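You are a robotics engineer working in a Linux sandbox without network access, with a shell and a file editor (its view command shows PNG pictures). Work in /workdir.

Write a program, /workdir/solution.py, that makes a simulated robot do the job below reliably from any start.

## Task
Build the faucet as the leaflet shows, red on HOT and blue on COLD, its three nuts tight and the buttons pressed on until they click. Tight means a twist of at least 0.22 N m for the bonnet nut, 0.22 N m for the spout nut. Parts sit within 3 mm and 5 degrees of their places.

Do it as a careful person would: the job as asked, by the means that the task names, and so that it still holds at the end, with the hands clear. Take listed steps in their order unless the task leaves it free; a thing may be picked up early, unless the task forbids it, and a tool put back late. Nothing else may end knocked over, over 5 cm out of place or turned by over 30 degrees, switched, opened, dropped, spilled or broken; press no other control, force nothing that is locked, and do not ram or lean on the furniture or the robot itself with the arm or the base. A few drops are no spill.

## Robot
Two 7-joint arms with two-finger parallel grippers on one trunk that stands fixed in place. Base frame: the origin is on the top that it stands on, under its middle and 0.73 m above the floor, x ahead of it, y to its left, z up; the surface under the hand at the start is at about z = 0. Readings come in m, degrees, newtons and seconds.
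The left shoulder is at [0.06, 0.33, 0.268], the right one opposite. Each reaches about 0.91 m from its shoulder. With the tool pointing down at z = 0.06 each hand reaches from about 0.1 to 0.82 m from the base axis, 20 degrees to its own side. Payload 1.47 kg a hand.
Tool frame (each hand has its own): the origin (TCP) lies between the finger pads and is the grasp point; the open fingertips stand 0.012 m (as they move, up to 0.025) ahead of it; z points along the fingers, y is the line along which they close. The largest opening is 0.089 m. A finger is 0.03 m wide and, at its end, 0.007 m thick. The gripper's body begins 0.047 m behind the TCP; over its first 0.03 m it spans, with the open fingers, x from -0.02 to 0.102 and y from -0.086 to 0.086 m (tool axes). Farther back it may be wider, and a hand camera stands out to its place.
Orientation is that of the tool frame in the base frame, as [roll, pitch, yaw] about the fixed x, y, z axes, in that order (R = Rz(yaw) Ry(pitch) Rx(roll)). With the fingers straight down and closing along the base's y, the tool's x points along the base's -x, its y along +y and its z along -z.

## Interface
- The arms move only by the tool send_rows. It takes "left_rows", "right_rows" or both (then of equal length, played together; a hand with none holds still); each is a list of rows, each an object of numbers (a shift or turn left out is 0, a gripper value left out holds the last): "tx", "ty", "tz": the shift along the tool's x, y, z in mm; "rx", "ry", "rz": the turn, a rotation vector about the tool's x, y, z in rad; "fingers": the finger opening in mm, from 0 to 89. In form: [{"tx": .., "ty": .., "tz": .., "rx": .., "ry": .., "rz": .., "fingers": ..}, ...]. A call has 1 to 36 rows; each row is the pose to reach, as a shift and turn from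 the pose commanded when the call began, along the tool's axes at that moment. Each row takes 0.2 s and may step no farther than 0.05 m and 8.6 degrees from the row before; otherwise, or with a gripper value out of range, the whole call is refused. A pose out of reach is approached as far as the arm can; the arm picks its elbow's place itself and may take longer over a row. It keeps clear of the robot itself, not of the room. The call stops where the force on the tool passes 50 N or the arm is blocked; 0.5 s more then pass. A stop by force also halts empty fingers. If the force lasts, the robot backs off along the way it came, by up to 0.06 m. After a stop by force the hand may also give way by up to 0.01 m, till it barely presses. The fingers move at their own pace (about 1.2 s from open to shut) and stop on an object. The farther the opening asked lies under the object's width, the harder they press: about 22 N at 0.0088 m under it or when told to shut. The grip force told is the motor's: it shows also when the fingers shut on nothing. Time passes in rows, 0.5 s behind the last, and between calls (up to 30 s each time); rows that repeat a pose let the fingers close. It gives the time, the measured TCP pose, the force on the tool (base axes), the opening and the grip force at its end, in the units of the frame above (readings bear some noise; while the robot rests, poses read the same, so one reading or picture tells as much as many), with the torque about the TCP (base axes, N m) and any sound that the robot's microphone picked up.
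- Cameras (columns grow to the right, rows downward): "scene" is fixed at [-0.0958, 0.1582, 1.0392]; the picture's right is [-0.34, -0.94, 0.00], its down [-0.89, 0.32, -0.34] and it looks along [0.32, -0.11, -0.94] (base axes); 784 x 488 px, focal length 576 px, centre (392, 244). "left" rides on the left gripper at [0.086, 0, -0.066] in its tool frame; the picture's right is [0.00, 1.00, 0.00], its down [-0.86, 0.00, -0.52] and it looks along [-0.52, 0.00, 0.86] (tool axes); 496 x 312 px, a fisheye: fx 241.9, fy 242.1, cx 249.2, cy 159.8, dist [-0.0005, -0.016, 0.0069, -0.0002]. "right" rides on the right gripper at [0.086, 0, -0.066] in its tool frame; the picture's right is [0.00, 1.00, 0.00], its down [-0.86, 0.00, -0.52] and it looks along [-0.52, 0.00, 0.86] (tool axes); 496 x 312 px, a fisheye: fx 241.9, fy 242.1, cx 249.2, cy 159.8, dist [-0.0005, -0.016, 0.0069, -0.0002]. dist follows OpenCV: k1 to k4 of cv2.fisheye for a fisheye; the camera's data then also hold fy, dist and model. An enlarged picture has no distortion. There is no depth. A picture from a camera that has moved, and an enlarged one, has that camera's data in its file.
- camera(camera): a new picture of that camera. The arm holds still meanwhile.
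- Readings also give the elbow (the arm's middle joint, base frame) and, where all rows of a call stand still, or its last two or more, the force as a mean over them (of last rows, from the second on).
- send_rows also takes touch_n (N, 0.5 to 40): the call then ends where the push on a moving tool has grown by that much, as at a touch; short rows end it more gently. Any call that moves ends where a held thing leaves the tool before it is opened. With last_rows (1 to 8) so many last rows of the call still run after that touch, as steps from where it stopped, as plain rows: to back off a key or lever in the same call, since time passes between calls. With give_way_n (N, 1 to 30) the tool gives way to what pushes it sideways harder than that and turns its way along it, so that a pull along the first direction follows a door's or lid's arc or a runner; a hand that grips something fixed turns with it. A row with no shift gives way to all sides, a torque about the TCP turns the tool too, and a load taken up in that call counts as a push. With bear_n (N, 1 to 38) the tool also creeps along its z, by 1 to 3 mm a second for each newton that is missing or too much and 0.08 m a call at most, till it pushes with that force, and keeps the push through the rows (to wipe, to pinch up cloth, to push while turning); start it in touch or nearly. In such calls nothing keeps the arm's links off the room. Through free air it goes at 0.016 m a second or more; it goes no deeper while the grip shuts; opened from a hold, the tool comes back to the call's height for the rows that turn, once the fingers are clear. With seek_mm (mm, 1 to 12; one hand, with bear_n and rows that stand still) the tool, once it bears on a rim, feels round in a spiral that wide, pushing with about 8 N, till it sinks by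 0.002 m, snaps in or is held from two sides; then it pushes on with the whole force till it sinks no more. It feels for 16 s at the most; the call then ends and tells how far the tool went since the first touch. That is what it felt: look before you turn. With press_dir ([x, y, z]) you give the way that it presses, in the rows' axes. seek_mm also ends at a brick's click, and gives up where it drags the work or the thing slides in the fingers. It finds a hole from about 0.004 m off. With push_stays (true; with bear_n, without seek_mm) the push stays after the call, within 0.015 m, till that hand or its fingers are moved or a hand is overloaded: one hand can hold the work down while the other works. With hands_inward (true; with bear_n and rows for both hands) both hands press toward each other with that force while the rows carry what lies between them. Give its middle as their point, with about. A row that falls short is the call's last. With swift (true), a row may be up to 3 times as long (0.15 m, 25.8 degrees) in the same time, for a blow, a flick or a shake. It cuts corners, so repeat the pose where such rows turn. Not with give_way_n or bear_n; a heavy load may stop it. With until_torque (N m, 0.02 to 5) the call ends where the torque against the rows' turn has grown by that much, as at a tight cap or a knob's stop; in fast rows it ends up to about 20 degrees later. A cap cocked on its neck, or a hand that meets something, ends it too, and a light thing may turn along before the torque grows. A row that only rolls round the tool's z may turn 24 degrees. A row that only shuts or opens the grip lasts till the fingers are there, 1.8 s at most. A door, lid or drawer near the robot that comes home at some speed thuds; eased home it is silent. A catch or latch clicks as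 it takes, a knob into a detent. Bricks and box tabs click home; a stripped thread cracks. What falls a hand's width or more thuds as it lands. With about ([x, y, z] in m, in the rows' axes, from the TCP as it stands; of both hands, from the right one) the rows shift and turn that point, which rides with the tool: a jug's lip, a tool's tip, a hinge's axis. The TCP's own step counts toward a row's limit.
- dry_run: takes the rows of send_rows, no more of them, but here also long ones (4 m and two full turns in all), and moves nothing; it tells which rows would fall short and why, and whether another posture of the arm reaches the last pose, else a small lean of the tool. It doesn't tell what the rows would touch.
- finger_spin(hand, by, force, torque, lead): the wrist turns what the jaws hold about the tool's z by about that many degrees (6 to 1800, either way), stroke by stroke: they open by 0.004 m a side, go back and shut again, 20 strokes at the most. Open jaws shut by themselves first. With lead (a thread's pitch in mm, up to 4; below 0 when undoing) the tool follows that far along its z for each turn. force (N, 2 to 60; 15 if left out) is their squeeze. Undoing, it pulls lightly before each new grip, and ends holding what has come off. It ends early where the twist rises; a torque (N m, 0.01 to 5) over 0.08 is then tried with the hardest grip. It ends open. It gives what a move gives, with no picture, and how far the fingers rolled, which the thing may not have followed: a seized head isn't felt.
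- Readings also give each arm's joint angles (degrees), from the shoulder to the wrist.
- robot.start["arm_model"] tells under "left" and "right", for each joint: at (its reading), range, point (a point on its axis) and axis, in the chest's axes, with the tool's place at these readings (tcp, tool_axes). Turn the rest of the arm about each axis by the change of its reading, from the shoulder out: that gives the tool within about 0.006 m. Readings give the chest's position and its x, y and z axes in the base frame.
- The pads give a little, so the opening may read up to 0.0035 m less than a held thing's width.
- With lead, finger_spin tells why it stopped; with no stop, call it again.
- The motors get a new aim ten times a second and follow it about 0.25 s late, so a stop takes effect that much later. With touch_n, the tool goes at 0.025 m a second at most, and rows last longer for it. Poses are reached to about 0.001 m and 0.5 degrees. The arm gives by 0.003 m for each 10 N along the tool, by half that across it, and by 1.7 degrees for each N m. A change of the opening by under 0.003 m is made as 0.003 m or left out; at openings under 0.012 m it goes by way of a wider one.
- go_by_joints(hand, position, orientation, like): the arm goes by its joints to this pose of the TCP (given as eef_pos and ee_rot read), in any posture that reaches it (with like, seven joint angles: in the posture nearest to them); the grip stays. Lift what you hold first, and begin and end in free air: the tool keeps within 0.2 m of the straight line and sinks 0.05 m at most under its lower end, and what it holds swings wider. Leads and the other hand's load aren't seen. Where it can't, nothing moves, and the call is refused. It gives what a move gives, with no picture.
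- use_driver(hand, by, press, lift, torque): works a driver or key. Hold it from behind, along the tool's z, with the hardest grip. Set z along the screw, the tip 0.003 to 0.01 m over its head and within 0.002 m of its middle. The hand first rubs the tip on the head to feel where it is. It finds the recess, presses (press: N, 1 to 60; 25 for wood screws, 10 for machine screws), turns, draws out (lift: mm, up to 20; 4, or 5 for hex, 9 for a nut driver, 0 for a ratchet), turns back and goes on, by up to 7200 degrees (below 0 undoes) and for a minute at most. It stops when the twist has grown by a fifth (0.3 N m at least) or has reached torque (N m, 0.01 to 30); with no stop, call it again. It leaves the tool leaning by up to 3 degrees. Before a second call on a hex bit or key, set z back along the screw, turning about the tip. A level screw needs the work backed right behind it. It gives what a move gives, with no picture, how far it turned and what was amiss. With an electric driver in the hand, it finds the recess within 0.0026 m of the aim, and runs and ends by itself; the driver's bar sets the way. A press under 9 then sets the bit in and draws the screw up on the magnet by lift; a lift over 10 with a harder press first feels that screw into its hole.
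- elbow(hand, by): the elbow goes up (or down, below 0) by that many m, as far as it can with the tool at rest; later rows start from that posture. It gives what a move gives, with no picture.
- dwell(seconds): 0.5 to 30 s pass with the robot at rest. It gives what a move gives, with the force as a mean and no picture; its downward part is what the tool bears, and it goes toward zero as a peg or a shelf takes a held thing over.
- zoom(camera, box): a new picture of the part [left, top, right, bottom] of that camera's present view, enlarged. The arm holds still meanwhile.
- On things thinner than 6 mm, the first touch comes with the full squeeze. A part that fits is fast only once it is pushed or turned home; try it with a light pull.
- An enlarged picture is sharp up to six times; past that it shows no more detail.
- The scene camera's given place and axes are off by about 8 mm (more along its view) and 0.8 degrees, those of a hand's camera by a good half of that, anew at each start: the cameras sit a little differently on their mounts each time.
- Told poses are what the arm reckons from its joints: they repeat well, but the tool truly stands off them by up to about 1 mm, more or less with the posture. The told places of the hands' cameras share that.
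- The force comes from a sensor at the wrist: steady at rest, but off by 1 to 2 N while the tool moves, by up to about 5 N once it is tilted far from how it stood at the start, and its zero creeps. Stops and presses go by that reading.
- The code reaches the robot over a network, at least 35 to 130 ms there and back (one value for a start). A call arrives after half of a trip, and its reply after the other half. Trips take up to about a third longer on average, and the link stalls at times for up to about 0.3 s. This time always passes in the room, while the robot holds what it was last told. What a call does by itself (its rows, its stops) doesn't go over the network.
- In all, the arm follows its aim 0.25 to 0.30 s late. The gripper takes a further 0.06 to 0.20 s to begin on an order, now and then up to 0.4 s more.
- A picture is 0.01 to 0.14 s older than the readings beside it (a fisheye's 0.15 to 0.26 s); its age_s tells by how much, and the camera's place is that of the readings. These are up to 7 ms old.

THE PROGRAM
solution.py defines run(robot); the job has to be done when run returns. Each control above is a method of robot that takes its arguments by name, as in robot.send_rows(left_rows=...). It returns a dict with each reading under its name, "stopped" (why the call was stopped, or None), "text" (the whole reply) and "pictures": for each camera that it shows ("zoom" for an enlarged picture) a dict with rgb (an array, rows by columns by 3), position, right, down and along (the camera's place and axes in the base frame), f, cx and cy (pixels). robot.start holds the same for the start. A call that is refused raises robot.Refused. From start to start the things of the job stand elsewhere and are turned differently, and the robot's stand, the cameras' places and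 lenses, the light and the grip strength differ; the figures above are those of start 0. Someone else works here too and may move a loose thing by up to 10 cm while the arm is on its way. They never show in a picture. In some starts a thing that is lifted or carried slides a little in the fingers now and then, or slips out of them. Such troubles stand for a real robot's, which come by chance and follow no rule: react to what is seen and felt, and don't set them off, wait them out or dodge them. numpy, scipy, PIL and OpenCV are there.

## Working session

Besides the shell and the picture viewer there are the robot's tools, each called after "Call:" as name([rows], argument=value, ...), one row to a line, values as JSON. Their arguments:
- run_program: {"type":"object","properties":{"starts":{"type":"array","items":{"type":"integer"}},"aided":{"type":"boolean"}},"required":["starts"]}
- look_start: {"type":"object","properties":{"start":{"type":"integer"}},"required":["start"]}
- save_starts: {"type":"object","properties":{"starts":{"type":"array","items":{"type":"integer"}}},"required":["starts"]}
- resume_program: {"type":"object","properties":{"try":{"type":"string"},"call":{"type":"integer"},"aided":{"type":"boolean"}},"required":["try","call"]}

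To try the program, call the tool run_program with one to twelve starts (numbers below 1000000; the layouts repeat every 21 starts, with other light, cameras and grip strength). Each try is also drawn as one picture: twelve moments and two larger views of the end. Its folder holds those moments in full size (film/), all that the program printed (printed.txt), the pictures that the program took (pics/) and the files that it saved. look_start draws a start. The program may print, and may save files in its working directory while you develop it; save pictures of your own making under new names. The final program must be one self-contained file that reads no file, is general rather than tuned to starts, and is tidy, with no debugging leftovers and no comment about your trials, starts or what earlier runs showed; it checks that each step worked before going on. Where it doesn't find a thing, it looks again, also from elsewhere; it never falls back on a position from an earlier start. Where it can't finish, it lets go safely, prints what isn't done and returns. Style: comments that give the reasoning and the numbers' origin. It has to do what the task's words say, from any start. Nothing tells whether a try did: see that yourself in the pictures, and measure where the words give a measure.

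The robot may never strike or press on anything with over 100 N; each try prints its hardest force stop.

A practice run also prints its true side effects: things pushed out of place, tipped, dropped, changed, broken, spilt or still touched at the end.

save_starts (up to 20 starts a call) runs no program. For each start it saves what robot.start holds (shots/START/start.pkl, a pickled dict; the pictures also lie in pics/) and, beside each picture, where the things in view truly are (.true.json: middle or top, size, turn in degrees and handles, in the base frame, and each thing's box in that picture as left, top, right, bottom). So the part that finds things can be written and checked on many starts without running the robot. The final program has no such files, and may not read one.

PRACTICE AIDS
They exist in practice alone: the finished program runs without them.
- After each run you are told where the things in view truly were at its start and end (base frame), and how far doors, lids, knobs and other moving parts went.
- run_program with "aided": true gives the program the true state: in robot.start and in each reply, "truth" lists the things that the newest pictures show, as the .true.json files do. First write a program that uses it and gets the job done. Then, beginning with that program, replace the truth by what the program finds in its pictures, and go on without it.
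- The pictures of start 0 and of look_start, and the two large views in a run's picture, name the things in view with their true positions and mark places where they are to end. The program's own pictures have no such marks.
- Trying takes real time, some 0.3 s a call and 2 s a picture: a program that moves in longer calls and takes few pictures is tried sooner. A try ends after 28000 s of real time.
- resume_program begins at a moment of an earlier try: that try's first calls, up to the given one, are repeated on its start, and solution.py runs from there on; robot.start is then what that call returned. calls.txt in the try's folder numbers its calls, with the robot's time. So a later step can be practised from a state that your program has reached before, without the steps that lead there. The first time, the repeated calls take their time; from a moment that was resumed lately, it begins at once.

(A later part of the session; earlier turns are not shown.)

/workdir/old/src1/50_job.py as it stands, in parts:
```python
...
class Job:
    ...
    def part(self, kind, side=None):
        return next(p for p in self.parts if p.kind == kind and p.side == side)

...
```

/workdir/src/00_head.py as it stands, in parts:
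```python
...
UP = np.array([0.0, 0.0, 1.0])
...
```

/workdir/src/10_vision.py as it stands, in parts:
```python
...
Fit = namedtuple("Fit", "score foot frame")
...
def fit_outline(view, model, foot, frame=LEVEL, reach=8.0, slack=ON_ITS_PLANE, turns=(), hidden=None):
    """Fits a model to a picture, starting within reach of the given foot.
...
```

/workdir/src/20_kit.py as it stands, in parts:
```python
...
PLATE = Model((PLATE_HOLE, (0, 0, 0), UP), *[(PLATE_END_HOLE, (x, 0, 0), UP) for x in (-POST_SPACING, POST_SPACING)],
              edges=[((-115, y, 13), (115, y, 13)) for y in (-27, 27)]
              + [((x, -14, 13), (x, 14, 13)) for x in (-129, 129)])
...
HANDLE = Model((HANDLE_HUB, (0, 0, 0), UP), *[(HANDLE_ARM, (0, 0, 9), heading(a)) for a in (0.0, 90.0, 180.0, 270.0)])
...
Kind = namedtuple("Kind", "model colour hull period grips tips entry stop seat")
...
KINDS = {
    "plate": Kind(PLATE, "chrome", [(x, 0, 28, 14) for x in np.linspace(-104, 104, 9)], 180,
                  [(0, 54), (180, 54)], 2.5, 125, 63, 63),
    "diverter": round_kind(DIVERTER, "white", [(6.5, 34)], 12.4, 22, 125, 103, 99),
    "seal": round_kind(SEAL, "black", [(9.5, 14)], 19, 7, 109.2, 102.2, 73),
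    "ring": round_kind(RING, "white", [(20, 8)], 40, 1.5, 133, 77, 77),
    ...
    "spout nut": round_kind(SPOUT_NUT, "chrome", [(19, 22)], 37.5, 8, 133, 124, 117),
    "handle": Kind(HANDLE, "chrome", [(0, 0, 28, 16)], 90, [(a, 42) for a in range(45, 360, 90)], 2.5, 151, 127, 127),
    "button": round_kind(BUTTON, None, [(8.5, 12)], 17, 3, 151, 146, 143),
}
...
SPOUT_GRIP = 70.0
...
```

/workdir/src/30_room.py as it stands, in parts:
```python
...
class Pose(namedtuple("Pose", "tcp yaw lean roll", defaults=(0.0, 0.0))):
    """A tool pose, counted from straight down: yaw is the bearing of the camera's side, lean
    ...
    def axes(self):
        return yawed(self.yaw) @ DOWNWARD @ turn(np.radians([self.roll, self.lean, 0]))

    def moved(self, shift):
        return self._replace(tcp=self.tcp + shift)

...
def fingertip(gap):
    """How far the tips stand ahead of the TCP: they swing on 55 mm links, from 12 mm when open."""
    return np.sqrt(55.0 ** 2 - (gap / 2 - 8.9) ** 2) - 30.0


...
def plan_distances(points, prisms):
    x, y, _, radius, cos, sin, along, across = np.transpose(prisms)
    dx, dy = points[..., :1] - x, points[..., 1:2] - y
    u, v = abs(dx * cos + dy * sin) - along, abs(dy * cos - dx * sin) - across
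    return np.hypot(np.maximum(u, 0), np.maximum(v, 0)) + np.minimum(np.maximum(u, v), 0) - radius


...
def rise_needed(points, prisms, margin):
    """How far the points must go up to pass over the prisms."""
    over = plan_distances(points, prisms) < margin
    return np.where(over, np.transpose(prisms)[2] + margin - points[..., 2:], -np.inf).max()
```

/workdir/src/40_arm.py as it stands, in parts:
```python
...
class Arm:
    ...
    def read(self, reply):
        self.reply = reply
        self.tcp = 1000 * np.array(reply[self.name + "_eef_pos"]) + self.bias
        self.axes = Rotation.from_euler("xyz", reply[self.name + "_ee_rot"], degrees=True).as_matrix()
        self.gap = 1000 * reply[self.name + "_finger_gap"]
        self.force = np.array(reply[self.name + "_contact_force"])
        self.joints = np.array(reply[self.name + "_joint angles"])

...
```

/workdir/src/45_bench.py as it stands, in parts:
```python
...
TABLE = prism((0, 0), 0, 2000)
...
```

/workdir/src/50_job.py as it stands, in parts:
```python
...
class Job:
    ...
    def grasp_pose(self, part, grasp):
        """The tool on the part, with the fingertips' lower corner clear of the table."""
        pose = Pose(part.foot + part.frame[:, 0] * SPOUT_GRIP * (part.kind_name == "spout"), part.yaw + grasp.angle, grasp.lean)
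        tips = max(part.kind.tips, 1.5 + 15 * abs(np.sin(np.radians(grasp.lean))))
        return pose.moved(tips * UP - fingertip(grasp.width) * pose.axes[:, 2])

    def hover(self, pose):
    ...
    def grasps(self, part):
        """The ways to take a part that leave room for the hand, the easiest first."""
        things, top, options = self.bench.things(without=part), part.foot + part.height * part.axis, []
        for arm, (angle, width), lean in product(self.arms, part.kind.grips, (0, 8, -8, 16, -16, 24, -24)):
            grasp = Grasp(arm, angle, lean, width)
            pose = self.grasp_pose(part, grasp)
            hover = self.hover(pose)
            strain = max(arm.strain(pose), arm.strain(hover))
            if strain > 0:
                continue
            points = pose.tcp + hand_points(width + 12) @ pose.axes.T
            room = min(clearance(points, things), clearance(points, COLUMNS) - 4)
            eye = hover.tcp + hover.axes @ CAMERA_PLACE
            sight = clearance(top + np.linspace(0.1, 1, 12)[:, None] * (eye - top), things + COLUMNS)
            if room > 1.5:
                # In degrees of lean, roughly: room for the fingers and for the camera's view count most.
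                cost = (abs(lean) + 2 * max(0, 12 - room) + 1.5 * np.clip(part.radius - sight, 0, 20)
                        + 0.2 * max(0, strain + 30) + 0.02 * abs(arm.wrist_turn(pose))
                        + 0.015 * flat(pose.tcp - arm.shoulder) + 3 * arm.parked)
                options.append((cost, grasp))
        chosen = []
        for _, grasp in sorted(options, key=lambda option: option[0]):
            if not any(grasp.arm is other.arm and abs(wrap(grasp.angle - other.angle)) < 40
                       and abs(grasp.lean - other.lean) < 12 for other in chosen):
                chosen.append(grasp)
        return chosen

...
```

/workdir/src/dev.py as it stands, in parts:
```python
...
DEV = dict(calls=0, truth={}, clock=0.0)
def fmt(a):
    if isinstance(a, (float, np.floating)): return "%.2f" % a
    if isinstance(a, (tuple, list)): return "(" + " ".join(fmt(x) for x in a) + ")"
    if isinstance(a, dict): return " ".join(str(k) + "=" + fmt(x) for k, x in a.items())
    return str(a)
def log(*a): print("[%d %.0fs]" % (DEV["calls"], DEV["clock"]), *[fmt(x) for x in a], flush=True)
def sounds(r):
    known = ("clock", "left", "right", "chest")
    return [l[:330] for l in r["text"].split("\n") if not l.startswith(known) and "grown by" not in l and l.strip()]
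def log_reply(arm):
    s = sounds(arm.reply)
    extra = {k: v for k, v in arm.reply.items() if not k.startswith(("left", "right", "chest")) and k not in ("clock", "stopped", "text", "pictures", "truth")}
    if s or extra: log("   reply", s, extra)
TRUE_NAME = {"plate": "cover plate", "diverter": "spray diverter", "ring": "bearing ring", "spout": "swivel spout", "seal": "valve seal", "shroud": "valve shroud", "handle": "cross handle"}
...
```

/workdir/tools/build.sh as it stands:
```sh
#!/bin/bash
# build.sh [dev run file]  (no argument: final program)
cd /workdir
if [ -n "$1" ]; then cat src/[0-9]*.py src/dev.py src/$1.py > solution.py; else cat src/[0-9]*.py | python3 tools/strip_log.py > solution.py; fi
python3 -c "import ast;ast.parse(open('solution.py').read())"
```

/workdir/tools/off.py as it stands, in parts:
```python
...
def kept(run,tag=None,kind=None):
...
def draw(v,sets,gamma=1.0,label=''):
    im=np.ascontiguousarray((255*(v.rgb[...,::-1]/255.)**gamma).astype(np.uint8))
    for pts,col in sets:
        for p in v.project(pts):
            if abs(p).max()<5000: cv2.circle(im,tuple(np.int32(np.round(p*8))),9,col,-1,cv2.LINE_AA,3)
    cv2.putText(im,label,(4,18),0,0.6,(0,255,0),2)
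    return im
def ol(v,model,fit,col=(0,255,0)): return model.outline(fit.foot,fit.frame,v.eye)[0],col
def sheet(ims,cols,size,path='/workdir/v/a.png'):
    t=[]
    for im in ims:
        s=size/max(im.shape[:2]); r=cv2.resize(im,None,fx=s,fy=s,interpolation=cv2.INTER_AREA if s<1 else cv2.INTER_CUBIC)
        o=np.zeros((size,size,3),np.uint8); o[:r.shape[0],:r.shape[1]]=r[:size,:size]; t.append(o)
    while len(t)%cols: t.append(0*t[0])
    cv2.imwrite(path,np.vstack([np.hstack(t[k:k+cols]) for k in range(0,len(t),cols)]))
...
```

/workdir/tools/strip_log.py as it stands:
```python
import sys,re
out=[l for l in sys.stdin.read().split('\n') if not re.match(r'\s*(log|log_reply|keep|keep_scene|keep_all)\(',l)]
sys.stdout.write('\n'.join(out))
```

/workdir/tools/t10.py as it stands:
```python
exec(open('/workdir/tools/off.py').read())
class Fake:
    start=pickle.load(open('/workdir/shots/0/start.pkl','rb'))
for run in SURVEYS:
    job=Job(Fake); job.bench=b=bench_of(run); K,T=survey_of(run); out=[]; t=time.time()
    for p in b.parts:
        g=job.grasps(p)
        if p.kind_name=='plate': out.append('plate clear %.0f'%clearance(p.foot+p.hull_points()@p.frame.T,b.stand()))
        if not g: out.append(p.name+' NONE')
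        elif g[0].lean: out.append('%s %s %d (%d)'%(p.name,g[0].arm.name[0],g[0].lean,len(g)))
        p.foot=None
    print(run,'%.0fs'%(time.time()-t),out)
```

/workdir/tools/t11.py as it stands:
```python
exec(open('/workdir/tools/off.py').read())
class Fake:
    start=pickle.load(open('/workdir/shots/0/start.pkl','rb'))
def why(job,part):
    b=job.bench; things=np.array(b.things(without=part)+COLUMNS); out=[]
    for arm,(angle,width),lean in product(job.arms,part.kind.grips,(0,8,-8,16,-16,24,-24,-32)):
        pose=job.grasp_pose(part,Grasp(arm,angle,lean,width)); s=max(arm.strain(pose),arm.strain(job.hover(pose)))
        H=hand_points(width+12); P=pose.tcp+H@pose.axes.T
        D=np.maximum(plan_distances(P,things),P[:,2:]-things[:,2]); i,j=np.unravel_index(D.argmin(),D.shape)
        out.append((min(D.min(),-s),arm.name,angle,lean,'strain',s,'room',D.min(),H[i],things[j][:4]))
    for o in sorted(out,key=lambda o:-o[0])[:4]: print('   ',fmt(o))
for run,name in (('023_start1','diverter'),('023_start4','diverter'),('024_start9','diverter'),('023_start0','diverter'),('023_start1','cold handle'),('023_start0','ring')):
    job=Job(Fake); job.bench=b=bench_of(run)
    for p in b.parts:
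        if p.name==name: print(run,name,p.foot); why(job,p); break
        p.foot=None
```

View /workdir/start0/pics/000_scene.png

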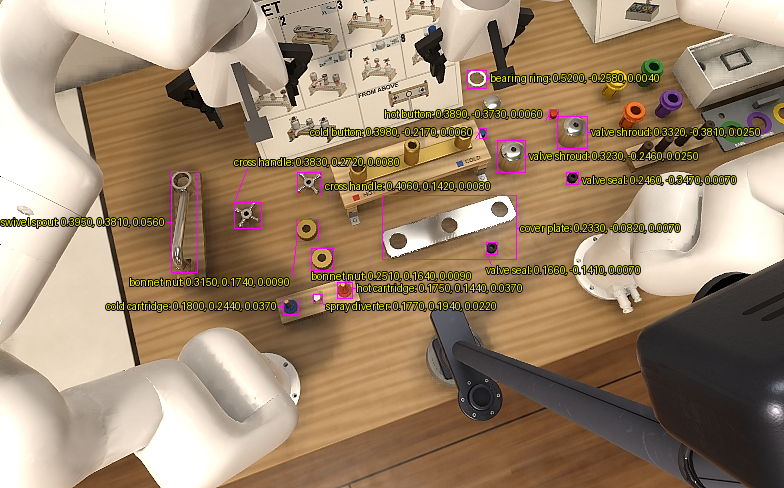

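```bash
cd /workdir && export OMP_NUM_THREADS=1 && python3 tools/t11.py 2>&1 | cut -c1-200
```

```text
023_start1 diverter [161.  276.7   5. ]
    (-1.07 left 0 -24 strain -8.05 room -1.07 [15.  12.2 24.9] [161.1 276.6  22.    0. ])
    (-1.07 left 300 -24 strain -5.69 room -1.07 [15.  12.2 24.9] [161.1 276.6  22.    0. ])
    (-1.07 left 315 -24 strain -12.39 room -1.07 [15.  12.2 24.9] [161.1 276.6  22.    0. ])
    (-1.07 left 330 -24 strain -15.03 room -1.07 [15.  12.2 24.9] [161.1 276.6  22.    0. ])
023_start4 diverter [170.2 257.9   5. ]
    (-1.07 left 0 -24 strain -21.32 room -1.07 [15.  12.2 24.9] [170.2 258.   22.    0. ])
    (-1.07 left 15 -24 strain -9.62 room -1.07 [15.  12.2 24.9] [170.2 258.   22.    0. ])
    (-1.07 left 90 24 strain -1.05 room -1.07 [-15.   12.2  24.9] [170.2 258.   22.    0. ])
    (-1.07 left 180 24 strain -0.07 room -1.07 [-15.   12.2  24.9] [170.2 258.   22.    0. ])
024_start9 diverter [170.9 250.5   5. ]
    (-0.90 left 330 -16 strain 0.90 room 0.90 [15.  12.2 24.9] [170.2 250.4  22.    0. ])
    (-1.07 left 0 -24 strain -24.06 room -1.07 [15.  12.2 24.9] [170.2 250.4  22.    0. ])
    (-1.07 left 15 -24 strain -11.48 room -1.07 [15.  12.2 24.9] [170.2 250.4  22.    0. ])
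    (-1.07 left 90 24 strain -7.70 room -1.07 [-15.   12.2  24.9] [170.2 250.4  22.    0. ])
023_start0 diverter [177.2 193.6   5. ]
    (2.53 left 315 -8 strain -2.53 room 2.94 [15.  12.2 24.9] [177.  193.6  22.    0. ])
    (2.06 left 300 -8 strain -2.06 room 2.94 [15.  12.2 24.9] [177.  193.6  22.    0. ])
    (0.89 left 0 -16 strain -20.83 room 0.89 [15.  12.2 24.9] [177.  193.6  22.    0. ])
    (0.89 left 15 -16 strain -7.13 room 0.89 [15.  12.2 24.9] [177.  193.6  22.    0. ])
023_start1 cold handle [386.4 100.   -0. ]
    (-1.29 left 225 -24 strain -147.61 room -1.29 [-15.   40.   10.9] [306.4  -1.3  63.    0. ])
    (-1.29 right 45 24 strain -76.57 room -1.29 [ 15.  -40.   10.9] [306.4  -1.3  63.    0. ])
    (-1.29 right 225 -24 strain -67.43 room -1.29 [-15.   40.   10.9] [306.4  -1.3  63.    0. ])
    (-2.71 left 45 16 strain 2.53 room -2.71 [ 15.  -40.   10.9] [306.4  -1.3  63.    0. ])
023_start0 ring [ 518.6 -258.7   -0.1]
    (13.08 right 300 -32 strain -107.71 room 13.08 [-15.   39.   11.3] [ 451.6 -262.1   22.    19. ])
    (11.19 right 300 -24 strain -104.69 room 11.19 [-15.   39.   11.3] [ 451.6 -262.1   22.    19. ])
    (9.37 right 270 -16 strain -72.43 room 9.37 [-5.  39.  11.3] [ 451.6 -262.1   22.    19. ])
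    (9.12 right 270 -24 strain -76.85 room 9.12 [-5.  39.  11.3] [ 451.6 -262.1   22.    19. ])
```

```bash
cd /workdir && python3 - <<'E'
import re
p='src/20_kit.py'; s=open(p).read()
s=s.replace('''    "handle": Kind(HANDLE, "chrome", [(0, 0, 28, 16)], 90, [(a, 42) for a in range(45, 360, 90)], 2.5, 151, 127, 127),''',
'''    "handle": Kind(HANDLE, "chrome", [(0, 0, 28, 16)], 90,
                   [(angle, 42 if angle % 90 else 56) for angle in range(0, 360, 45)], 2.5, 151, 127, 127),''')
open(p,'w').write(s)
p='src/50_job.py'; s=open(p).read()
s=s.replace('''        """The tool on the part, with the fingertips' lower corner clear of the table."""
        pose = Pose(part.foot + part.frame[:, 0] * SPOUT_GRIP * (part.kind_name == "spout"), part.yaw + grasp.angle, grasp.lean)
        tips = max(part.kind.tips, 1.5 + 15 * abs(np.sin(np.radians(grasp.lean))))
        return pose.moved(tips * UP - fingertip(grasp.width) * pose.axes[:, 2])
''','''        """The tool on the part, with the fingertips' lower corners clear of what it stands on."""
        pose = Pose(part.foot + part.frame[:, 0] * SPOUT_GRIP * (part.kind_name == "spout"), part.yaw + grasp.angle, grasp.lean)
        pose = pose.moved(part.kind.tips * UP - fingertip(grasp.width) * pose.axes[:, 2])
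        corners = pose.tcp + np.array([[x, 0, fingertip(grasp.width)] for x in (-15, 15)]) @ pose.axes.T
        return pose.moved(max(0, rise_needed(corners, [TABLE] + self.bench.holders, 1.6)) * UP)
''')
s=s.replace('''                cost = (abs(lean) + 2 * max(0, 12 - room) + 1.5 * np.clip(part.radius - sight, 0, 20)
''','''                cost = (abs(lean) * (1 + 8 / part.height) + 2 * max(0, 10 - room) + np.clip(part.radius - sight, 0, 20)
                        + 0.5 * (width - min(width for _, width in part.kind.grips))
''')
s=s.replace('''        things, top, options = self.bench.things(without=part), part.foot + part.height * part.axis, []
''','''        things, top, options = self.bench.things(without=part), part.foot + part.height * part.axis, []
        things = [thing for thing in things if thing not in self.bench.holders or plan_distances(part.foot, [thing]).min() > 0]
''')
open(p,'w').write(s)
E
export OMP_NUM_THREADS=1; python3 tools/t10.py
```

```text
023_start0 4s ['plate clear 39', 'diverter l -8 (13)', 'hot seal r -8 (28)', 'cold seal r -8 (11)', 'ring r -16 (4)', 'cold cartridge l -16 (10)', 'cold button r -8 (8)']
023_start1 3s ['plate clear -10', 'plate NONE', 'diverter l -24 (1)', 'hot seal r -8 (15)', 'cold seal r -24 (8)', 'hot cartridge l -16 (8)', 'cold cartridge l -24 (3)', 'cold bonnet nut l -8 (21)', 'hot shroud r -24 (7)']
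023_start2 4s ['plate clear -20', 'diverter l -8 (23)', 'hot seal r -24 (2)', 'cold seal r -8 (16)', 'cold cartridge l -8 (16)']
023_start4 4s ['plate clear 42', 'diverter l -24 (8)', 'hot seal r -24 (7)', 'cold seal r 8 (4)', 'hot cartridge l -16 (10)', 'cold cartridge l -24 (1)', 'cold bonnet nut l -8 (15)', 'hot shroud r -8 (23)']
024_start3 4s ['plate clear 28', 'diverter l -8 (15)', 'hot seal r -8 (21)', 'cold seal r -24 (7)', 'hot cartridge l -8 (28)', 'cold cartridge l -8 (12)']
024_start5 4s ['plate clear -0', 'plate l 8 (3)', 'diverter l -16 (11)', 'hot seal r -8 (14)', 'cold seal r -8 (6)', 'hot cartridge l -16 (10)', 'cold cartridge l -16 (9)', 'hot shroud r -8 (20)', 'cold handle l -8 (11)']
024_start7 4s ['plate clear 15', 'diverter l -8 (22)', 'hot seal r -24 (10)', 'cold seal r -16 (10)', 'cold cartridge l -16 (10)', 'cold shroud r -8 (12)']
024_start9 4s ['plate clear -4', 'plate NONE', 'diverter l -24 (8)', 'hot seal r -24 (8)', 'cold seal r -8 (19)', 'hot cartridge l -16 (11)', 'cold cartridge l -24 (5)', 'hot bonnet nut l -8 (11)', 'cold shroud r -16 (7)']
024_start11 4s ['plate clear 30', 'diverter l -8 (21)', 'hot seal r -8 (29)', 'cold seal r -8 (21)', 'cold cartridge l -16 (11)']
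024_start13 4s ['plate clear 14', 'cold seal r -16 (11)', 'cold cartridge l -8 (28)', 'cold shroud r -16 (9)']
024_start15 4s ['plate clear 28', 'diverter l -8 (24)', 'hot seal r -8 (15)', 'cold seal r -16 (12)', 'cold cartridge l -16 (10)']
024_start17 4s ['plate clear -2', 'diverter l -8 (28)', 'hot seal r -8 (21)', 'cold cartridge l -8 (12)', 'cold shroud r -24 (8)']
```

```bash
cd /workdir && tools/build.sh dev_run
```

```text
(no output)
```

Call:
run_program(starts=[0,3,4,9], aided=true)

```text
start 0: the program ran to its end; ended at 12 s after 8 calls; force stops 0; side effects: none; picture: runs/025_start0/film.png
truly, at the start (base frame, m): cover plate middle [0.233, -0.082, 0.007], turned -91.0 degrees; valve seal middle [0.166, -0.141, 0.007], turned -103.0 degrees; hot cartridge middle [0.175, 0.144, 0.037], turned -93.0 degrees; valve shroud middle [0.323, -0.246, 0.025], turned -92.0 degrees; cross handle middle [0.406, 0.142, 0.008], turned -70.0 degrees; valve seal middle [0.246, -0.347, 0.007], turned -120.0 degrees; cold cartridge middle [0.18, 0.244, 0.037], turned -93.0 degrees; valve shroud middle [0.332, -0.381, 0.025], turned -93.0 degrees; cross handle middle [0.383, 0.272, 0.008], turned -47.0 degrees; spray diverter middle [0.177, 0.194, 0.022], turned -93.0 degrees; bearing ring middle [0.52, -0.258, 0.004], turned -72.0 degrees; swivel spout middle [0.395, 0.381, 0.056], turned -101.0 degrees; bonnet nut middle [0.251, 0.164, 0.009], turned -97.0 degrees; hot button middle [0.389, -0.373, 0.006], turned -124.0 degrees; bonnet nut middle [0.315, 0.174, 0.009], turned -68.0 degrees; cold button middle [0.398, -0.217, 0.006], turned -121.0 degrees
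truly, at the end (base frame, m): cover plate middle [0.233, -0.082, 0.007], turned -91.0 degrees; valve seal middle [0.166, -0.141, 0.007], turned -103.0 degrees; hot cartridge middle [0.175, 0.144, 0.037], turned -93.0 degrees; valve shroud middle [0.323, -0.246, 0.025], turned -92.0 degrees; cross handle middle [0.406, 0.142, 0.008], turned -70.0 degrees; valve seal middle [0.246, -0.347, 0.007], turned -120.0 degrees; cold cartridge middle [0.18, 0.244, 0.037], turned -93.0 degrees; valve shroud middle [0.332, -0.381, 0.025], turned -93.0 degrees; cross handle middle [0.383, 0.272, 0.008], turned -47.0 degrees; spray diverter middle [0.177, 0.194, 0.022], turned -93.0 degrees; bearing ring middle [0.52, -0.258, 0.004], turned -72.0 degrees; swivel spout middle [0.395, 0.381, 0.056], turned -101.0 degrees; bonnet nut middle [0.251, 0.164, 0.009], turned -97.0 degrees; hot button middle [0.389, -0.373, 0.006], turned -124.0 degrees; bonnet nut middle [0.315, 0.174, 0.009], turned -68.0 degrees; cold button middle [0.398, -0.217, 0.006], turned -121.0 degrees
[3 5s] unwind left [  68.3  -33.1  -27.1  114.9  -14.4   95.  -136.2]
Giving up: the arm finds no way there
Not done: plate, diverter, hot seal, cold seal, ring, hot cartridge, cold cartridge, hot bonnet nut, cold bonnet nut, spout, hot shroud, cold shroud, spout nut, hot handle, cold handle, hot button, cold button

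start 3: the program ran to its end; ended at 100 s after 80 calls; force stops 0; side effects: none; picture: runs/025_start3/film.png
truly, at the start (base frame, m): cover plate middle [0.221, -0.075, 0.007], turned -110.0 degrees; valve seal middle [0.108, -0.133, 0.007], turned -126.0 degrees; hot cartridge middle [0.191, 0.173, 0.037], turned -107.0 degrees; valve shroud middle [0.333, -0.265, 0.025], turned -87.0 degrees; cross handle middle [0.448, 0.072, 0.008], turned -36.0 degrees; valve seal middle [0.194, -0.295, 0.007], turned -91.0 degrees; cold cartridge middle [0.22, 0.269, 0.037], turned -107.0 degrees; valve shroud middle [0.327, -0.346, 0.025], turned -71.0 degrees; cross handle middle [0.429, 0.238, 0.008], turned -71.0 degrees; spray diverter middle [0.205, 0.221, 0.022], turned -107.0 degrees; bearing ring middle [0.525, -0.343, 0.004], turned -73.0 degrees; swivel spout middle [0.382, 0.363, 0.056], turned -77.0 degrees; bonnet nut middle [0.312, 0.159, 0.009], turned -73.0 degrees; hot button middle [0.464, -0.251, 0.006], turned -119.0 degrees; bonnet nut middle [0.304, 0.241, 0.009], turned -69.0 degrees; cold button middle [0.404, -0.219, 0.006], turned -83.0 degrees
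truly, at the end (base frame, m): cover plate middle [0.221, -0.075, 0.007], turned -110.0 degrees; valve seal middle [0.108, -0.133, 0.007], turned -126.0 degrees; hot cartridge middle [0.191, 0.173, 0.037], turned -107.0 degrees; valve shroud middle [0.333, -0.265, 0.025], turned -87.0 degrees; cross handle middle [0.448, 0.072, 0.008], turned -36.0 degrees; valve seal middle [0.194, -0.295, 0.007], turned -91.0 degrees; cold cartridge middle [0.22, 0.269, 0.037], turned -107.0 degrees; valve shroud middle [0.327, -0.346, 0.025], turned -71.0 degrees; cross handle middle [0.429, 0.238, 0.008], turned -71.0 degrees; spray diverter middle [0.205, 0.221, 0.022], turned -107.0 degrees; bearing ring middle [0.525, -0.343, 0.004], turned -73.0 degrees; swivel spout middle [0.382, 0.363, 0.056], turned -77.0 degrees; bonnet nut middle [0.312, 0.159, 0.009], turned -73.0 degrees; hot button middle [0.464, -0.251, 0.006], turned -119.0 degrees; bonnet nut middle [0.304, 0.241, 0.009], turned -69.0 degrees; cold button middle [0.404, -0.219, 0.006], turned -83.0 degrees
[2 5s]    reply (head pan, tilt: [3.5, 63.3]) head pan, tilt=(3.50 63.30)
[4 12s]    reply (head pan, tilt: [3.5, 63.3]) head pan, tilt=(3.50 63.30)
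[8 14s]    reply (head pan, tilt: [3.5, 63.3]) head pan, tilt=(3.50 63.30)
[12 16s]    reply (head pan, tilt: [3.5, 63.3]) head pan, tilt=(3.50 63.30)
[16 19s]    reply (head pan, tilt: [3.5, 63.3]) head pan, tilt=(3.50 63.30)
[20 24s]    reply (head pan, tilt: [3.5, 63.3]) head pan, tilt=(3.50 63.30)
[22 29s]    reply (head pan, tilt: [3.5, 63.3]) head pan, tilt=(3.50 63.30)
[26 31s]    reply (head pan, tilt: [3.5, 63.3]) head pan, tilt=(3.50 63.30)
[30 34s]    reply (head pan, tilt: [3.5, 63.3]) head pan, tilt=(3.50 63.30)
[34 36s]    reply (head pan, tilt: [3.5, 63.3]) head pan, tilt=(3.50 63.30)
[36 36s] found leaflet [539.7  22.8   0. ] (0.80)
[38 51s]    reply (head pan, tilt: [3.5, 63.3]) head pan, tilt=(3.50 63.30)
[43 53s]    reply (head pan, tilt: [3.5, 63.3]) head pan, tilt=(3.50 63.30)
[46 58s]    reply (head pan, tilt: [3.5, 63.3]) head pan, tilt=(3.50 63.30)
[49 61s]    reply (head pan, tilt: [3.5, 63.3]) head pan, tilt=(3.50 63.30)
[52 63s]    reply (head pan, tilt: [3.5, 63.3]) head pan, tilt=(3.50 63.30)
[55 65s]    reply (head pan, tilt: [3.5, 63.3]) head pan, tilt=(3.50 63.30)
[56 65s] mount right [-2.5  3.9 -7.2 -0.9 -0.   1.2] 1=[359.8  52.9 109.2] 0=[359.8 -49.2 125. ] -1=[ 359.6 -151.1  109.2] 8 0.15
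[58 72s]    reply (head pan, tilt: [3.5, 63.3]) head pan, tilt=(3.50 63.30)
[60 78s]    reply (head pan, tilt: [3.5, 63.3]) head pan, tilt=(3.50 63.30)
[65 80s]    reply (head pan, tilt: [3.5, 63.3]) head pan, tilt=(3.50 63.30)
[68 85s]    reply (head pan, tilt: [3.5, 63.3]) head pan, tilt=(3.50 63.30)
[71 88s]    reply (head pan, tilt: [3.5, 63.3]) head pan, tilt=(3.50 63.30)
[74 90s]    reply (head pan, tilt: [3.5, 63.3]) head pan, tilt=(3.50 63.30)
[77 92s]    reply (head pan, tilt: [3.5, 63.3]) head pan, tilt=(3.50 63.30)
[78 92s] mount left [  1.4  10.1  -3.1  25.6  -0.1 -15.5] 1=[360.2  49.3 109.2] 0=[360.9 -50.3 125. ] -1=[ 360.8 -151.2  109.2] 8 1.07
Giving up: the pictures of the posts do not agree
[80 100s]    reply (head pan, tilt: [3.5, 63.3]) head pan, tilt=(3.50 63.30)
Not done: plate, diverter, hot seal, cold seal, ring, hot cartridge, cold cartridge, hot bonnet nut, cold bonnet nut, spout, hot shroud, cold shroud, spout nut, hot handle, cold handle, hot button, cold button

start 4: the program ran to its end; ended at 268 s after 156 calls; force stops 0; side effects: faucet seal1 is still touched; picture: runs/025_start4/film.png
truly, at the start (base frame, m): cover plate middle [0.157, -0.025, 0.007], turned -73.0 degrees; valve seal middle [0.194, -0.207, 0.007], turned -128.0 degrees; hot cartridge middle [0.162, 0.202, 0.037], turned -95.0 degrees; valve shroud middle [0.251, -0.209, 0.025], turned -89.0 degrees; cross handle middle [0.406, 0.173, 0.008], turned -70.0 degrees; valve seal middle [0.145, -0.225, 0.007], turned -85.0 degrees; cold cartridge middle [0.17, 0.302, 0.037], turned -95.0 degrees; valve shroud middle [0.277, -0.311, 0.025], turned -101.0 degrees; cross handle middle [0.406, 0.284, 0.008], turned -20.0 degrees; spray diverter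 middle [0.166, 0.252, 0.022], turned -95.0 degrees; bearing ring middle [0.413, -0.201, 0.004], turned -119.0 degrees; swivel spout middle [0.27, 0.39, 0.056], turned -90.0 degrees; bonnet nut middle [0.238, 0.2, 0.009], turned -105.0 degrees; hot button middle [0.424, -0.266, 0.006], turned -106.0 degrees; bonnet nut middle [0.257, 0.298, 0.009], turned -93.0 degrees; cold button middle [0.4, -0.104, 0.006], turned -118.0 degrees
truly, at the end (base frame, m): cover plate middle [0.31, 0.001, 0.07], turned -90.0 degrees; valve seal middle [0.31, 0.102, 0.08], turned -46.0 degrees; hot cartridge middle [0.162, 0.202, 0.037], turned -95.0 degrees; valve shroud middle [0.251, -0.209, 0.025], turned -89.0 degrees; cross handle middle [0.406, 0.173, 0.008], turned -70.0 degrees; valve seal middle [0.266, -0.686, 0.356], turned -98.0 degrees; cold cartridge middle [0.17, 0.302, 0.037], turned -95.0 degrees; valve shroud middle [0.277, -0.311, 0.025], turned -101.0 degrees; cross handle middle [0.406, 0.284, 0.008], turned -20.0 degrees; spray diverter middle [0.31, 0.0, 0.116], turned -169.0 degrees; bearing ring middle [0.413, -0.201, 0.004], turned -119.0 degrees; swivel spout middle [0.27, 0.39, 0.056], turned -90.0 degrees; bonnet nut middle [0.238, 0.2, 0.009], turned -105.0 degrees; hot button middle [0.424, -0.266, 0.006], turned -106.0 degrees; bonnet nut middle [0.257, 0.298, 0.009], turned -93.0 degrees; cold button middle [0.4, -0.104, 0.006], turned -118.0 degrees
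 15.80 TRUE shift [ 0.1 -0.5  0. ] tilt 2
[150 243s]    reply (stopped in row 8 (right hand): the force on the tool changed by as much as was asked; the commanded pose now lies on the row's line, as far along as the tool got) stopped in row 8 (right hand)=the force on the tool changed by as much as was asked; the commanded pose now lies on the row's line, as far along as the tool got
[150 243s] lowered cold seal [  0.4   0.7 104.8] force [ 0.1  1.1 -0.3]
[151 252s]    reply (the right tool went since the first touch: [-0.002, -0.0027, 0.0013] stopped in row 2 (right hand): it sank and bears again, or is held from two sides; the commanded pose is now the measured one) the right tool went since the first touch=(-0.00 -0.00 0.00) stopped in row 2 (right hand)=it sank and bears again, or is held from two sides; the commanded pose is now the measured one
[151 252s] sought cold seal [ -0.9  -2.  106.1] force [ 0.3  1.6 -0.1]
[152 253s]    reply (stopped in row 4 (right hand): the force on the tool changed by as much as was asked; the commanded pose now lies on the row's line, as far along as the tool got) stopped in row 4 (right hand)=the force on the tool changed by as much as was asked; the commanded pose now lies on the row's line, as far along as the tool got
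[152 253s] lowered cold seal [ -0.5  -1.1 105.8] force [0.1 0.7 0.2]
[153 259s]    reply (the right tool went since the first touch: [0.0001, -0.0019, 0.0007] stopped in row 2 (right hand): it sank and bears again, or is held from two sides; the commanded pose is now the measured one) the right tool went since the first touch=(0.00 -0.00 0.00) stopped in row 2 (right hand)=it sank and bears again, or is held from two sides; the commanded pose is now the measured one
[153 259s] sought cold seal [  0.   -2.5 105.9] force [ 0.7  0.9 -1. ]
[154 260s]    reply (stopped in row 3 (right hand): the force on the tool changed by as much as was asked; the commanded pose now lies on the row's line, as far along as the tool got) stopped in row 3 (right hand)=the force on the tool changed by as much as was asked; the commanded pose now lies on the row's line, as far along as the tool got
[154 260s] lowered cold seal [ -0.1  -1.4 105.6] force [ 0.3  0.5 -0.7]
cold seal: it does not go onto its post
Giving up: it does not go onto its post
Not done: cold seal, ring, hot cartridge, cold cartridge, hot bonnet nut, cold bonnet nut, spout, hot shroud, cold shroud, spout nut, hot handle, cold handle, hot button, cold button

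start 9: the program ran to its end; ended at 181 s after 118 calls; force stops 0; side effects: none; picture: runs/025_start9/film.png
truly, at the start (base frame, m): cover plate middle [0.225, -0.013, 0.007], turned -98.0 degrees; valve seal middle [0.066, -0.123, 0.007], turned -67.0 degrees; hot cartridge middle [0.171, 0.208, 0.037], turned -89.0 degrees; valve shroud middle [0.267, -0.191, 0.025], turned -100.0 degrees; cross handle middle [0.391, 0.147, 0.008], turned -99.0 degrees; valve seal middle [0.075, -0.198, 0.007], turned -105.0 degrees; cold cartridge middle [0.169, 0.308, 0.037], turned -89.0 degrees; valve shroud middle [0.211, -0.329, 0.025], turned -83.0 degrees; cross handle middle [0.396, 0.288, 0.008], turned -65.0 degrees; spray diverter middle [0.17, 0.258, 0.022], turned -89.0 degrees; bearing ring middle [0.429, -0.33, 0.004], turned -91.0 degrees; swivel spout middle [0.389, 0.406, 0.056], turned -79.0 degrees; bonnet nut middle [0.264, 0.211, 0.009], turned -63.0 degrees; hot button middle [0.355, -0.247, 0.006], turned -115.0 degrees; bonnet nut middle [0.266, 0.32, 0.009], turned -83.0 degrees; cold button middle [0.444, -0.118, 0.006], turned -118.0 degrees
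truly, at the end (base frame, m): cover plate middle [0.207, -0.012, 0.007], turned -96.0 degrees; valve seal middle [0.066, -0.123, 0.007], turned -67.0 degrees; hot cartridge middle [0.171, 0.208, 0.037], turned -89.0 degrees; valve shroud middle [0.267, -0.191, 0.025], turned -100.0 degrees; cross handle middle [0.391, 0.147, 0.008], turned -99.0 degrees; valve seal middle [0.075, -0.198, 0.007], turned -105.0 degrees; cold cartridge middle [0.169, 0.308, 0.037], turned -89.0 degrees; valve shroud middle [0.211, -0.329, 0.025], turned -83.0 degrees; cross handle middle [0.396, 0.288, 0.008], turned -65.0 degrees; spray diverter middle [0.17, 0.258, 0.022], turned -89.0 degrees; bearing ring middle [0.429, -0.33, 0.004], turned -91.0 degrees; swivel spout middle [0.389, 0.406, 0.056], turned -79.0 degrees; bonnet nut middle [0.264, 0.211, 0.009], turned -63.0 degrees; hot button middle [0.355, -0.247, 0.006], turned -115.0 degrees; bonnet nut middle [0.266, 0.32, 0.009], turned -83.0 degrees; cold button middle [0.444, -0.118, 0.006], turned -118.0 degrees
.7 -11.6  -0.9] off [-0.2  0.2 -0.3] yaw 84.30 84.88
[103 158s]    reply (head pan, tilt: [-0.9, 65.6]) head pan, tilt=(-0.90 65.60)
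[104 161s]    reply (head pan, tilt: [-0.9, 65.6] stopped in row 8 (left hand): the force on the tool changed by as much as was asked; the commanded pose now lies on the row's line, as far along as the tool got) head pan, tilt=(-0.90 65.60) stopped in row 8 (left hand)=the force on the tool changed by as much as was asked; the commanded pose now lies on the row's line, as far along as the tool got
plate: the fingers met something on the way down
[104 161s] ===== plate
[105 161s] plan plate left ([206.7 -11.6  23.5] 264.30 0 0.00) 0
[107 163s]    reply (head pan, tilt: [-0.9, 65.6]) head pan, tilt=(-0.90 65.60)
[108 163s] look plate 0.68 paint 0.28 [206.6 -11.3  -1.3] off [-0.1  0.3 -0.4] yaw 84.25 84.30
[109 164s]    reply (head pan, tilt: [-0.9, 65.6]) head pan, tilt=(-0.90 65.60)
[110 167s]    reply (head pan, tilt: [-0.9, 65.6] stopped in row 8 (left hand): the force on the tool changed by as much as was asked; the commanded pose now lies on the row's line, as far along as the tool got) head pan, tilt=(-0.90 65.60) stopped in row 8 (left hand)=the force on the tool changed by as much as was asked; the commanded pose now lies on the row's line, as far along as the tool got
plate: the fingers met something on the way down
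[110 167s] ===== plate
[111 167s] plan plate left ([206.6 -11.3  23.5] 264.25 0 0.00) 0
[113 169s]    reply (head pan, tilt: [-0.9, 65.6]) head pan, tilt=(-0.90 65.60)
[114 169s] look plate 0.68 paint 0.28 [206.7 -11.   -1.5] off [ 0.1  0.3 -0.2] yaw 84.24 84.25
[115 170s]    reply (head pan, tilt: [-0.9, 65.6]) head pan, tilt=(-0.90 65.60)
[116 173s]    reply (head pan, tilt: [-0.9, 65.6] stopped in row 8 (left hand): the force on the tool changed by as much as was asked; the commanded pose now lies on the row's line, as far along as the tool got) head pan, tilt=(-0.90 65.60) stopped in row 8 (left hand)=the force on the tool changed by as much as was asked; the commanded pose now lies on the row's line, as far along as the tool got
plate: the fingers met something on the way down
Giving up: the plate could not be fitted
[118 181s]    reply (head pan, tilt: [-0.9, 65.6]) head pan, tilt=(-0.90 65.60)
Not done: plate, diverter, hot seal, cold seal, ring, hot cartridge, cold cartridge, hot bonnet nut, cold bonnet nut, spout, hot shroud, cold shroud, spout nut, hot handle, cold handle, hot button, cold button
```

```bash
cd /workdir && python3 - <<'E'
p='src/dev.py'; s=open(p).read()
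s=s.replace('''def log(*a): print("[%d %.0fs]" % (DEV["calls"], DEV["clock"]), *[fmt(x) for x in a], flush=True)''',
'''def log(*a):
    with open("log.txt", "a") as f: _print("[%d %.0fs]" % (DEV["calls"], DEV["clock"]), *[fmt(x) for x in a], file=f)
import builtins; _print = builtins.print
def print(*a): _print(*a); log("PRINT", *a)''')
s=s.replace('''    known = ("clock", "left", "right", "chest")
    return [l[:330] for l in r["text"].split("\\n") if not l.startswith(known) and "grown by" not in l and l.strip()]''',
'''    known = ("clock", "left", "right", "chest", "head pan")
    return [l[:330].replace("; the commanded pose is now the measured one", "") for l in r["text"].split("\\n") if not l.startswith(known) and "changed by as much" not in l and l.strip()]''')
s=s.replace('''    extra = {k: v for k, v in arm.reply.items() if not k.startswith(("left", "right", "chest")) and k not in ("clock", "stopped", "text", "pictures", "truth")}
    if s or extra: log("   reply", s, extra)''','''    if s: log("   reply", s)''')
open(p,'w').write(s)
E
cat runs/025_start0/calls.txt | cut -c1-300; grep -v "reply (head pan, tilt: [^ ]* [^ ]*) " runs/025_start9/printed.txt | cut -c1-200 | head -40;  grep -v "reply (\(head\|stopped\)" runs/025_start4/printed.txt | cut -c1-220 | head -60
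```

```text
1 0.2 s dry_run
2 5.3 s send_rows
3 5.4 s dry_run
4 6.3 s send_rows
5 7.2 s go_by_joints
6 7.3 s dry_run
7 7.5 s dry_run
8 12.2 s send_rows
[36 37s] found leaflet [479.8 -24.6   0. ] (0.77)
[56 67s] mount right [-2.7 -6.6 -7.8 -8.5  2.8  5.3] 1=[310.2 101.3 109.2] 0=[310.4  -0.6 125. ] -1=[ 310.7 -102.4  109.2] 8 0.15
[78 95s] mount left [-8.5 -0.  -0.9 -2.6  7.1 -6.3] 1=[309.4 102.3 109.2] 0=[309.3  -0.  125. ] -1=[ 309.4 -102.2  109.2] 8 0.18
[78 95s] found ring white (0.97 0.62 0.50 0.50 0.48 0.47)
[78 95s] found bonnet nut brass (0.88 0.86 0.62 0.51 0.45 0.41)
[78 95s] found button red (0.94 0.50 0.47 0.20 0.18 0.17)
[78 95s] found button blue (0.94 0.45 0.20 0.19 0.19 0.17)
[78 95s] found seal black (0.91 0.90 0.57 0.55 0.39 0.24)
[78 95s] found cartridge red (0.72 0.32 0.28 0.18 0.06 0.04)
[78 95s] found cartridge blue (0.74 0.38 0.35 0.02 0.02 0.00)
[78 95s] found diverter white (0.69 0.00)
[78 95s] found spout chrome (0.59 0.49 0.17 0.14 0.00)
[78 95s] found plate chrome (0.84 0.56 0.52 0.35)
[78 95s] found shroud chrome (0.73 0.66 0.46 0.42 0.35 0.32)
[78 95s] found handle chrome (0.53 0.53 0.38 0.37)
[78 95s] found spout nut chrome (0.62 0.38 0.38 0.38 0.37 0.34)
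[78 95s] ===== plate
[78 95s] draw out left 0.01 25 -179.99 20 12.50
[81 129s] look plate 0.55 paint 0.29 [224.2 -13.8  -0.4] off [ 0.1  0.2 -0.2] yaw 82.15 81.72
[83 135s] hooked [ 0.1 -0.  -0.2] [0.2 0.2 0.6]
[84 137s] drawn [-23.8  -0.    0.4] [ 0.7 -0.2  0.9]
[87 139s] plan plate left ([204.4 -13.9  24.1] 262.15 0 0.00) 0
[90 144s] look plate 0.59 paint 0.27 [206.6 -12.1  -0.5] off [ 2.2  1.8 -0.1] yaw 85.03 82.15
[92 149s]    reply (head pan, tilt: [-0.9, 65.6] stopped in row 8 (left hand): the force on the tool changed by as much as was asked; the commanded pose now lies on the row's line, as far along as the
plate: the fingers met something on the way down
[92 149s] ===== plate
[93 149s] plan plate left ([206.6 -12.1  24. ] 265.03 0 0.00) 0
[96 150s] look plate 0.65 paint 0.28 [207.  -11.8  -0.6] off [ 0.3  0.3 -0.2] yaw 84.88 85.03
[98 154s]    reply (head pan, tilt: [-0.9, 65.6] stopped in row 8 (left hand): the force on the tool changed by as much as was asked; the commanded pose now lies on the row's line, as far along as the
plate: the fingers met something on the way down
[98 154s] ===== plate
[99 154s] plan plate left ([207.  -11.8  23.8] 264.88 0 0.00) 0
[102 157s] look plate 0.67 paint 0.28 [206.7 -11.6  -0.9] off [-0.2  0.2 -0.3] yaw 84.30 84.88
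[104 161s]    reply (head pan, tilt: [-0.9, 65.6] stopped in row 8 (left hand): the force on the tool changed by as much as was asked; the commanded pose now lies on the row's line, as far along as th
plate: the fingers met something on the way down
[104 161s] ===== plate
[105 161s] plan plate left ([206.7 -11.6  23.5] 264.30 0 0.00) 0
[108 163s] look plate 0.68 paint 0.28 [206.6 -11.3  -1.3] off [-0.1  0.3 -0.4] yaw 84.25 84.30
[110 167s]    reply (head pan, tilt: [-0.9, 65.6] stopped in row 8 (left hand): the force on the tool changed by as much as was asked; the commanded pose now lies on the row's line, as far along as th
plate: the fingers met something on the way down
[36 35s] found leaflet [505.   74.6   0. ] (0.89)
[56 65s] mount right [-0.2 -3.3  3.  -4.4  1.5  3.5] 1=[309.8 101.5 109.2] 0=[310.1  -0.3 125. ] -1=[ 310.  -102.3  109.2] 8 0.12
[78 91s] mount left [5.  6.4 7.  3.7 1.  4.7] 1=[309.3 100.7 109.2] 0=[309.5  -1.1 125. ] -1=[ 309.7 -103.3  109.2] 7 0.15
[78 91s] found ring white (0.96 0.69 0.58 0.49 0.45 0.44)
[78 91s] found bonnet nut brass (0.88 0.87 0.61 0.48 0.43 0.43)
[78 91s] found button blue (0.92 0.50 0.46 0.45 0.36 0.20)
[78 91s] found button red (0.88 0.46 0.19 0.14 0.08 0.07)
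[78 91s] found seal black (0.90 0.89 0.15 0.14 0.14 0.12)
[78 91s] found cartridge blue (0.72 0.44 0.35 0.31 0.07 0.00)
[78 91s] found cartridge red (0.69 0.27 0.08 0.01 0.00 0.00)
[78 91s] found diverter white (0.74)
[78 91s] found spout chrome (0.65 0.50 0.25 0.25 0.18 0.00)
[78 91s] found plate chrome (0.92 0.54 0.53)
[78 91s] found shroud chrome (0.68 0.66 0.33 0.31 0.10 0.09)
[78 91s] found handle chrome (0.61 0.58 0.00)
[78 91s] found spout nut chrome (0.66 0.41 0.38 0.35 0.15 0.11)
[78 91s] ===== plate
[79 91s] plan plate left ([155.6 -25.8  24.2] 287.42 0 0.00) 0
[82 124s] look plate 0.68 paint 0.28 [156.8 -27.6  -0.4] off [ 1.1 -1.8 -0.2] yaw 107.56 107.42
[85 129s] gripped plate 54.00 26.90 [-0.3 -0.3  0.4] [ 0.7 -0.3  0.1]
[86 129s] in hand plate 0.61 shift [-1.5  0.2 -0.4] tilt 0.03 gap 54.00 TRUE shift [-2.3 -0.7 -0.6] tilt 0
[90 135s] in hand plate 0.60 shift [-1.5  0.2 -0.5] tilt 0.01 gap 54.00 TRUE shift [-2.7 -0.4 -1. ] tilt 0
[92 143s] lowered plate [-0.4 -0.8 88.8] force [ 1.  -5.5 -2.7]
[93 163s]    reply (the left tool went since the first touch: [0.001, -0.0001, -0.0021]) the left tool went since the first touch=(0.00 -0.00 -0.00)
[93 163s] sought plate [ 0.8 -0.8 59.8] force [-3.9 -0.1  9.8]
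[94 164s] lowered plate [ 0.7 -0.8 59.8] force [-1.8 -3.3  2.6]
[97 168s] after plate 0.40 [ 0.2  0.3 -0.6] yaw 90.16 paint 0.17 (([310.   1.  70.] 63.00 -90.00 0))
[97 168s] ===== diverter
[98 168s] plan diverter left ([174.9 247.7  52.5] 345.00 -24 0.00) 0
diverter: the arm fell short of its goal
[100 173s] ===== diverter
[101 173s] plan diverter left ([174.9 247.7  52.5] 345.00 -24 0.00) 0
[104 174s] look diverter 0.70 paint 0.79 [165.8 250.3   5.2] off [ 0.7 -0.   0.2] yaw 0.00 0.00
[107 179s] gripped diverter 12.20 26.70 [0.3 0.2 0.2] [ 0.4  0.3 -0.1]
[108 179s] in hand diverter 0.42 shift [-5.   0.1 -1.4] tilt 4.11 gap 12.20 TRUE shift [-0.1 -1.1  0.3] tilt 0
[112 186s] in hand diverter 0.62 shift [-4.3 -0.  -1.3] tilt 1.00 gap 12.20 TRUE shift [-1.3  0.   0.4] tilt 1
[114 192s] lowered diverter [  0.2  -0.5 103.6] force [0.5 0.1 0.9]
[117 194s] after diverter 0.55 [ 0.1 -0.2 -0.3] yaw -74.72 paint 0.64 (([310.   0. 116.] 99.00 -169.00 0))
[117 194s] ===== hot seal
[120 201s] plan hot seal right ([ 199.9 -209.2   31. ] 0.00 -16 0.00) 0
[123 206s] look hot seal 0.73 paint 0.59 [ 193.6 -207.     0.2] off [0.5 2.1 0.2] yaw 0.00 0.00
[126 210s] gripped hot seal 16.60 26.50 [-0.2  0.6 -0.5] [-0.2 -0.2  0.9]
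[127 210s] in hand hot seal 0.07 shift [ 1.6 -3.   2.4] tilt 1.08 gap 16.60 TRUE shift [ 0.5 -0.3 -0.1] tilt 2
[131 218s] in hand hot seal 0.49 shift [-3.1  1.2  2.4] tilt 1.34 gap 15.80 TRUE shift [ 0.5 -0.2 -0.5] tilt 1
[133 221s] lowered hot seal [  0.4   0.7 103.3] force [ 0.2  0.2 -0.4]
[136 224s] after hot seal 0.25 [ 0.6  0.5 22.4] yaw 90.10 paint 0.00 (([310. 102.  80.] 73.00 -46.00 0) ([ 145. -225.    7.] 0.00 -85.00 0))
[136 224s] ===== cold seal
[137 224s] plan cold seal right ([ 148.8 -218.1   30.5] 60.00 -24 0.00) 0
[140 228s] look cold seal 0.80 paint 0.72 [ 144.5 -224.7    0.1] off [0.8 2.2 0.1] yaw 0.00 0.00
[143 233s] gripped cold seal 16.60 27.40 [-0.1  0.9 -0.5] [-0.2  0.1 -0.2]
[144 233s] in hand cold seal 0.35 shift [-0.5 -1.6  0.5] tilt 0.93 gap 16.60 TRUE shift [-0.1 -1.1  0.5] tilt 2
[148 239s] in hand cold seal 0.48 shift [-2.3  1.5  1.7] tilt 1.55 gap 15.80 TRUE shift [ 0.1 -0.5  0. ] tilt 2
[150 243s] lowered cold seal [  0.4   0.7 104.8] force [ 0.1  1.1 -0.3]
[151 252s]    reply (the right tool went since the first touch: [-0.002, -0.0027, 0.0013] stopped in row 2 (right hand): it sank and bears again, or is held from two sides; the commanded pose is now the measured one) the
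[151 252s] sought cold seal [ -0.9  -2.  106.1] force [ 0.3  1.6 -0.1]
[152 253s] lowered cold seal [ -0.5  -1.1 105.8] force [0.1 0.7 0.2]
[153 259s]    reply (the right tool went since the first touch: [0.0001, -0.0019, 0.0007] stopped in row 2 (right hand): it sank and bears again, or is held from two sides; the commanded pose is now the measured one) the
[153 259s] sought cold seal [  0.   -2.5 105.9] force [ 0.7  0.9 -1. ]
[154 260s] lowered cold seal [ -0.1  -1.4 105.6] force [ 0.3  0.5 -0.7]
cold seal: it does not go onto its post
```

```bash
cd /workdir && ls runs/025_start9 runs/025_start9/film | head -40; python3 - <<'E'
exec(open('/workdir/tools/off.py').read())
K=kept('025_start9','look'); ims=[]
for n,k,v,rest in K[:3]:
    f=fit_outline(v,PLATE,rest[0],rest[1],3,turns=[UP]); ims.append(draw(v,[ol(v,PLATE,f)],label=n))
K=kept('025_start4','hand')
for n,k,v,rest in K[2:]:
    tcp,axes,gap,(foot,frame,w),T=rest
    ims.append(draw(v,[ol(v,KINDS[k].model,Fit(0,tcp+axes@foot,axes@frame))],gamma=0.7,label=n+k))
sheet(ims,3,400)
E
```

```text
runs/025_start9:
calls.txt
film
film.png
kept.pkl
pics
printed.txt
solution.py
state_104.pkl
state_110.pkl
state_78.pkl
state_92.pkl
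state_98.pkl

runs/025_start9/film:
00_0s.png
01_11s.png
02_24s.png
03_34s.png
04_60s.png
05_75s.png
06_80s.png
07_92s.png
08_135s.png
09_152s.png
10_170s.png
11_181s.png
```

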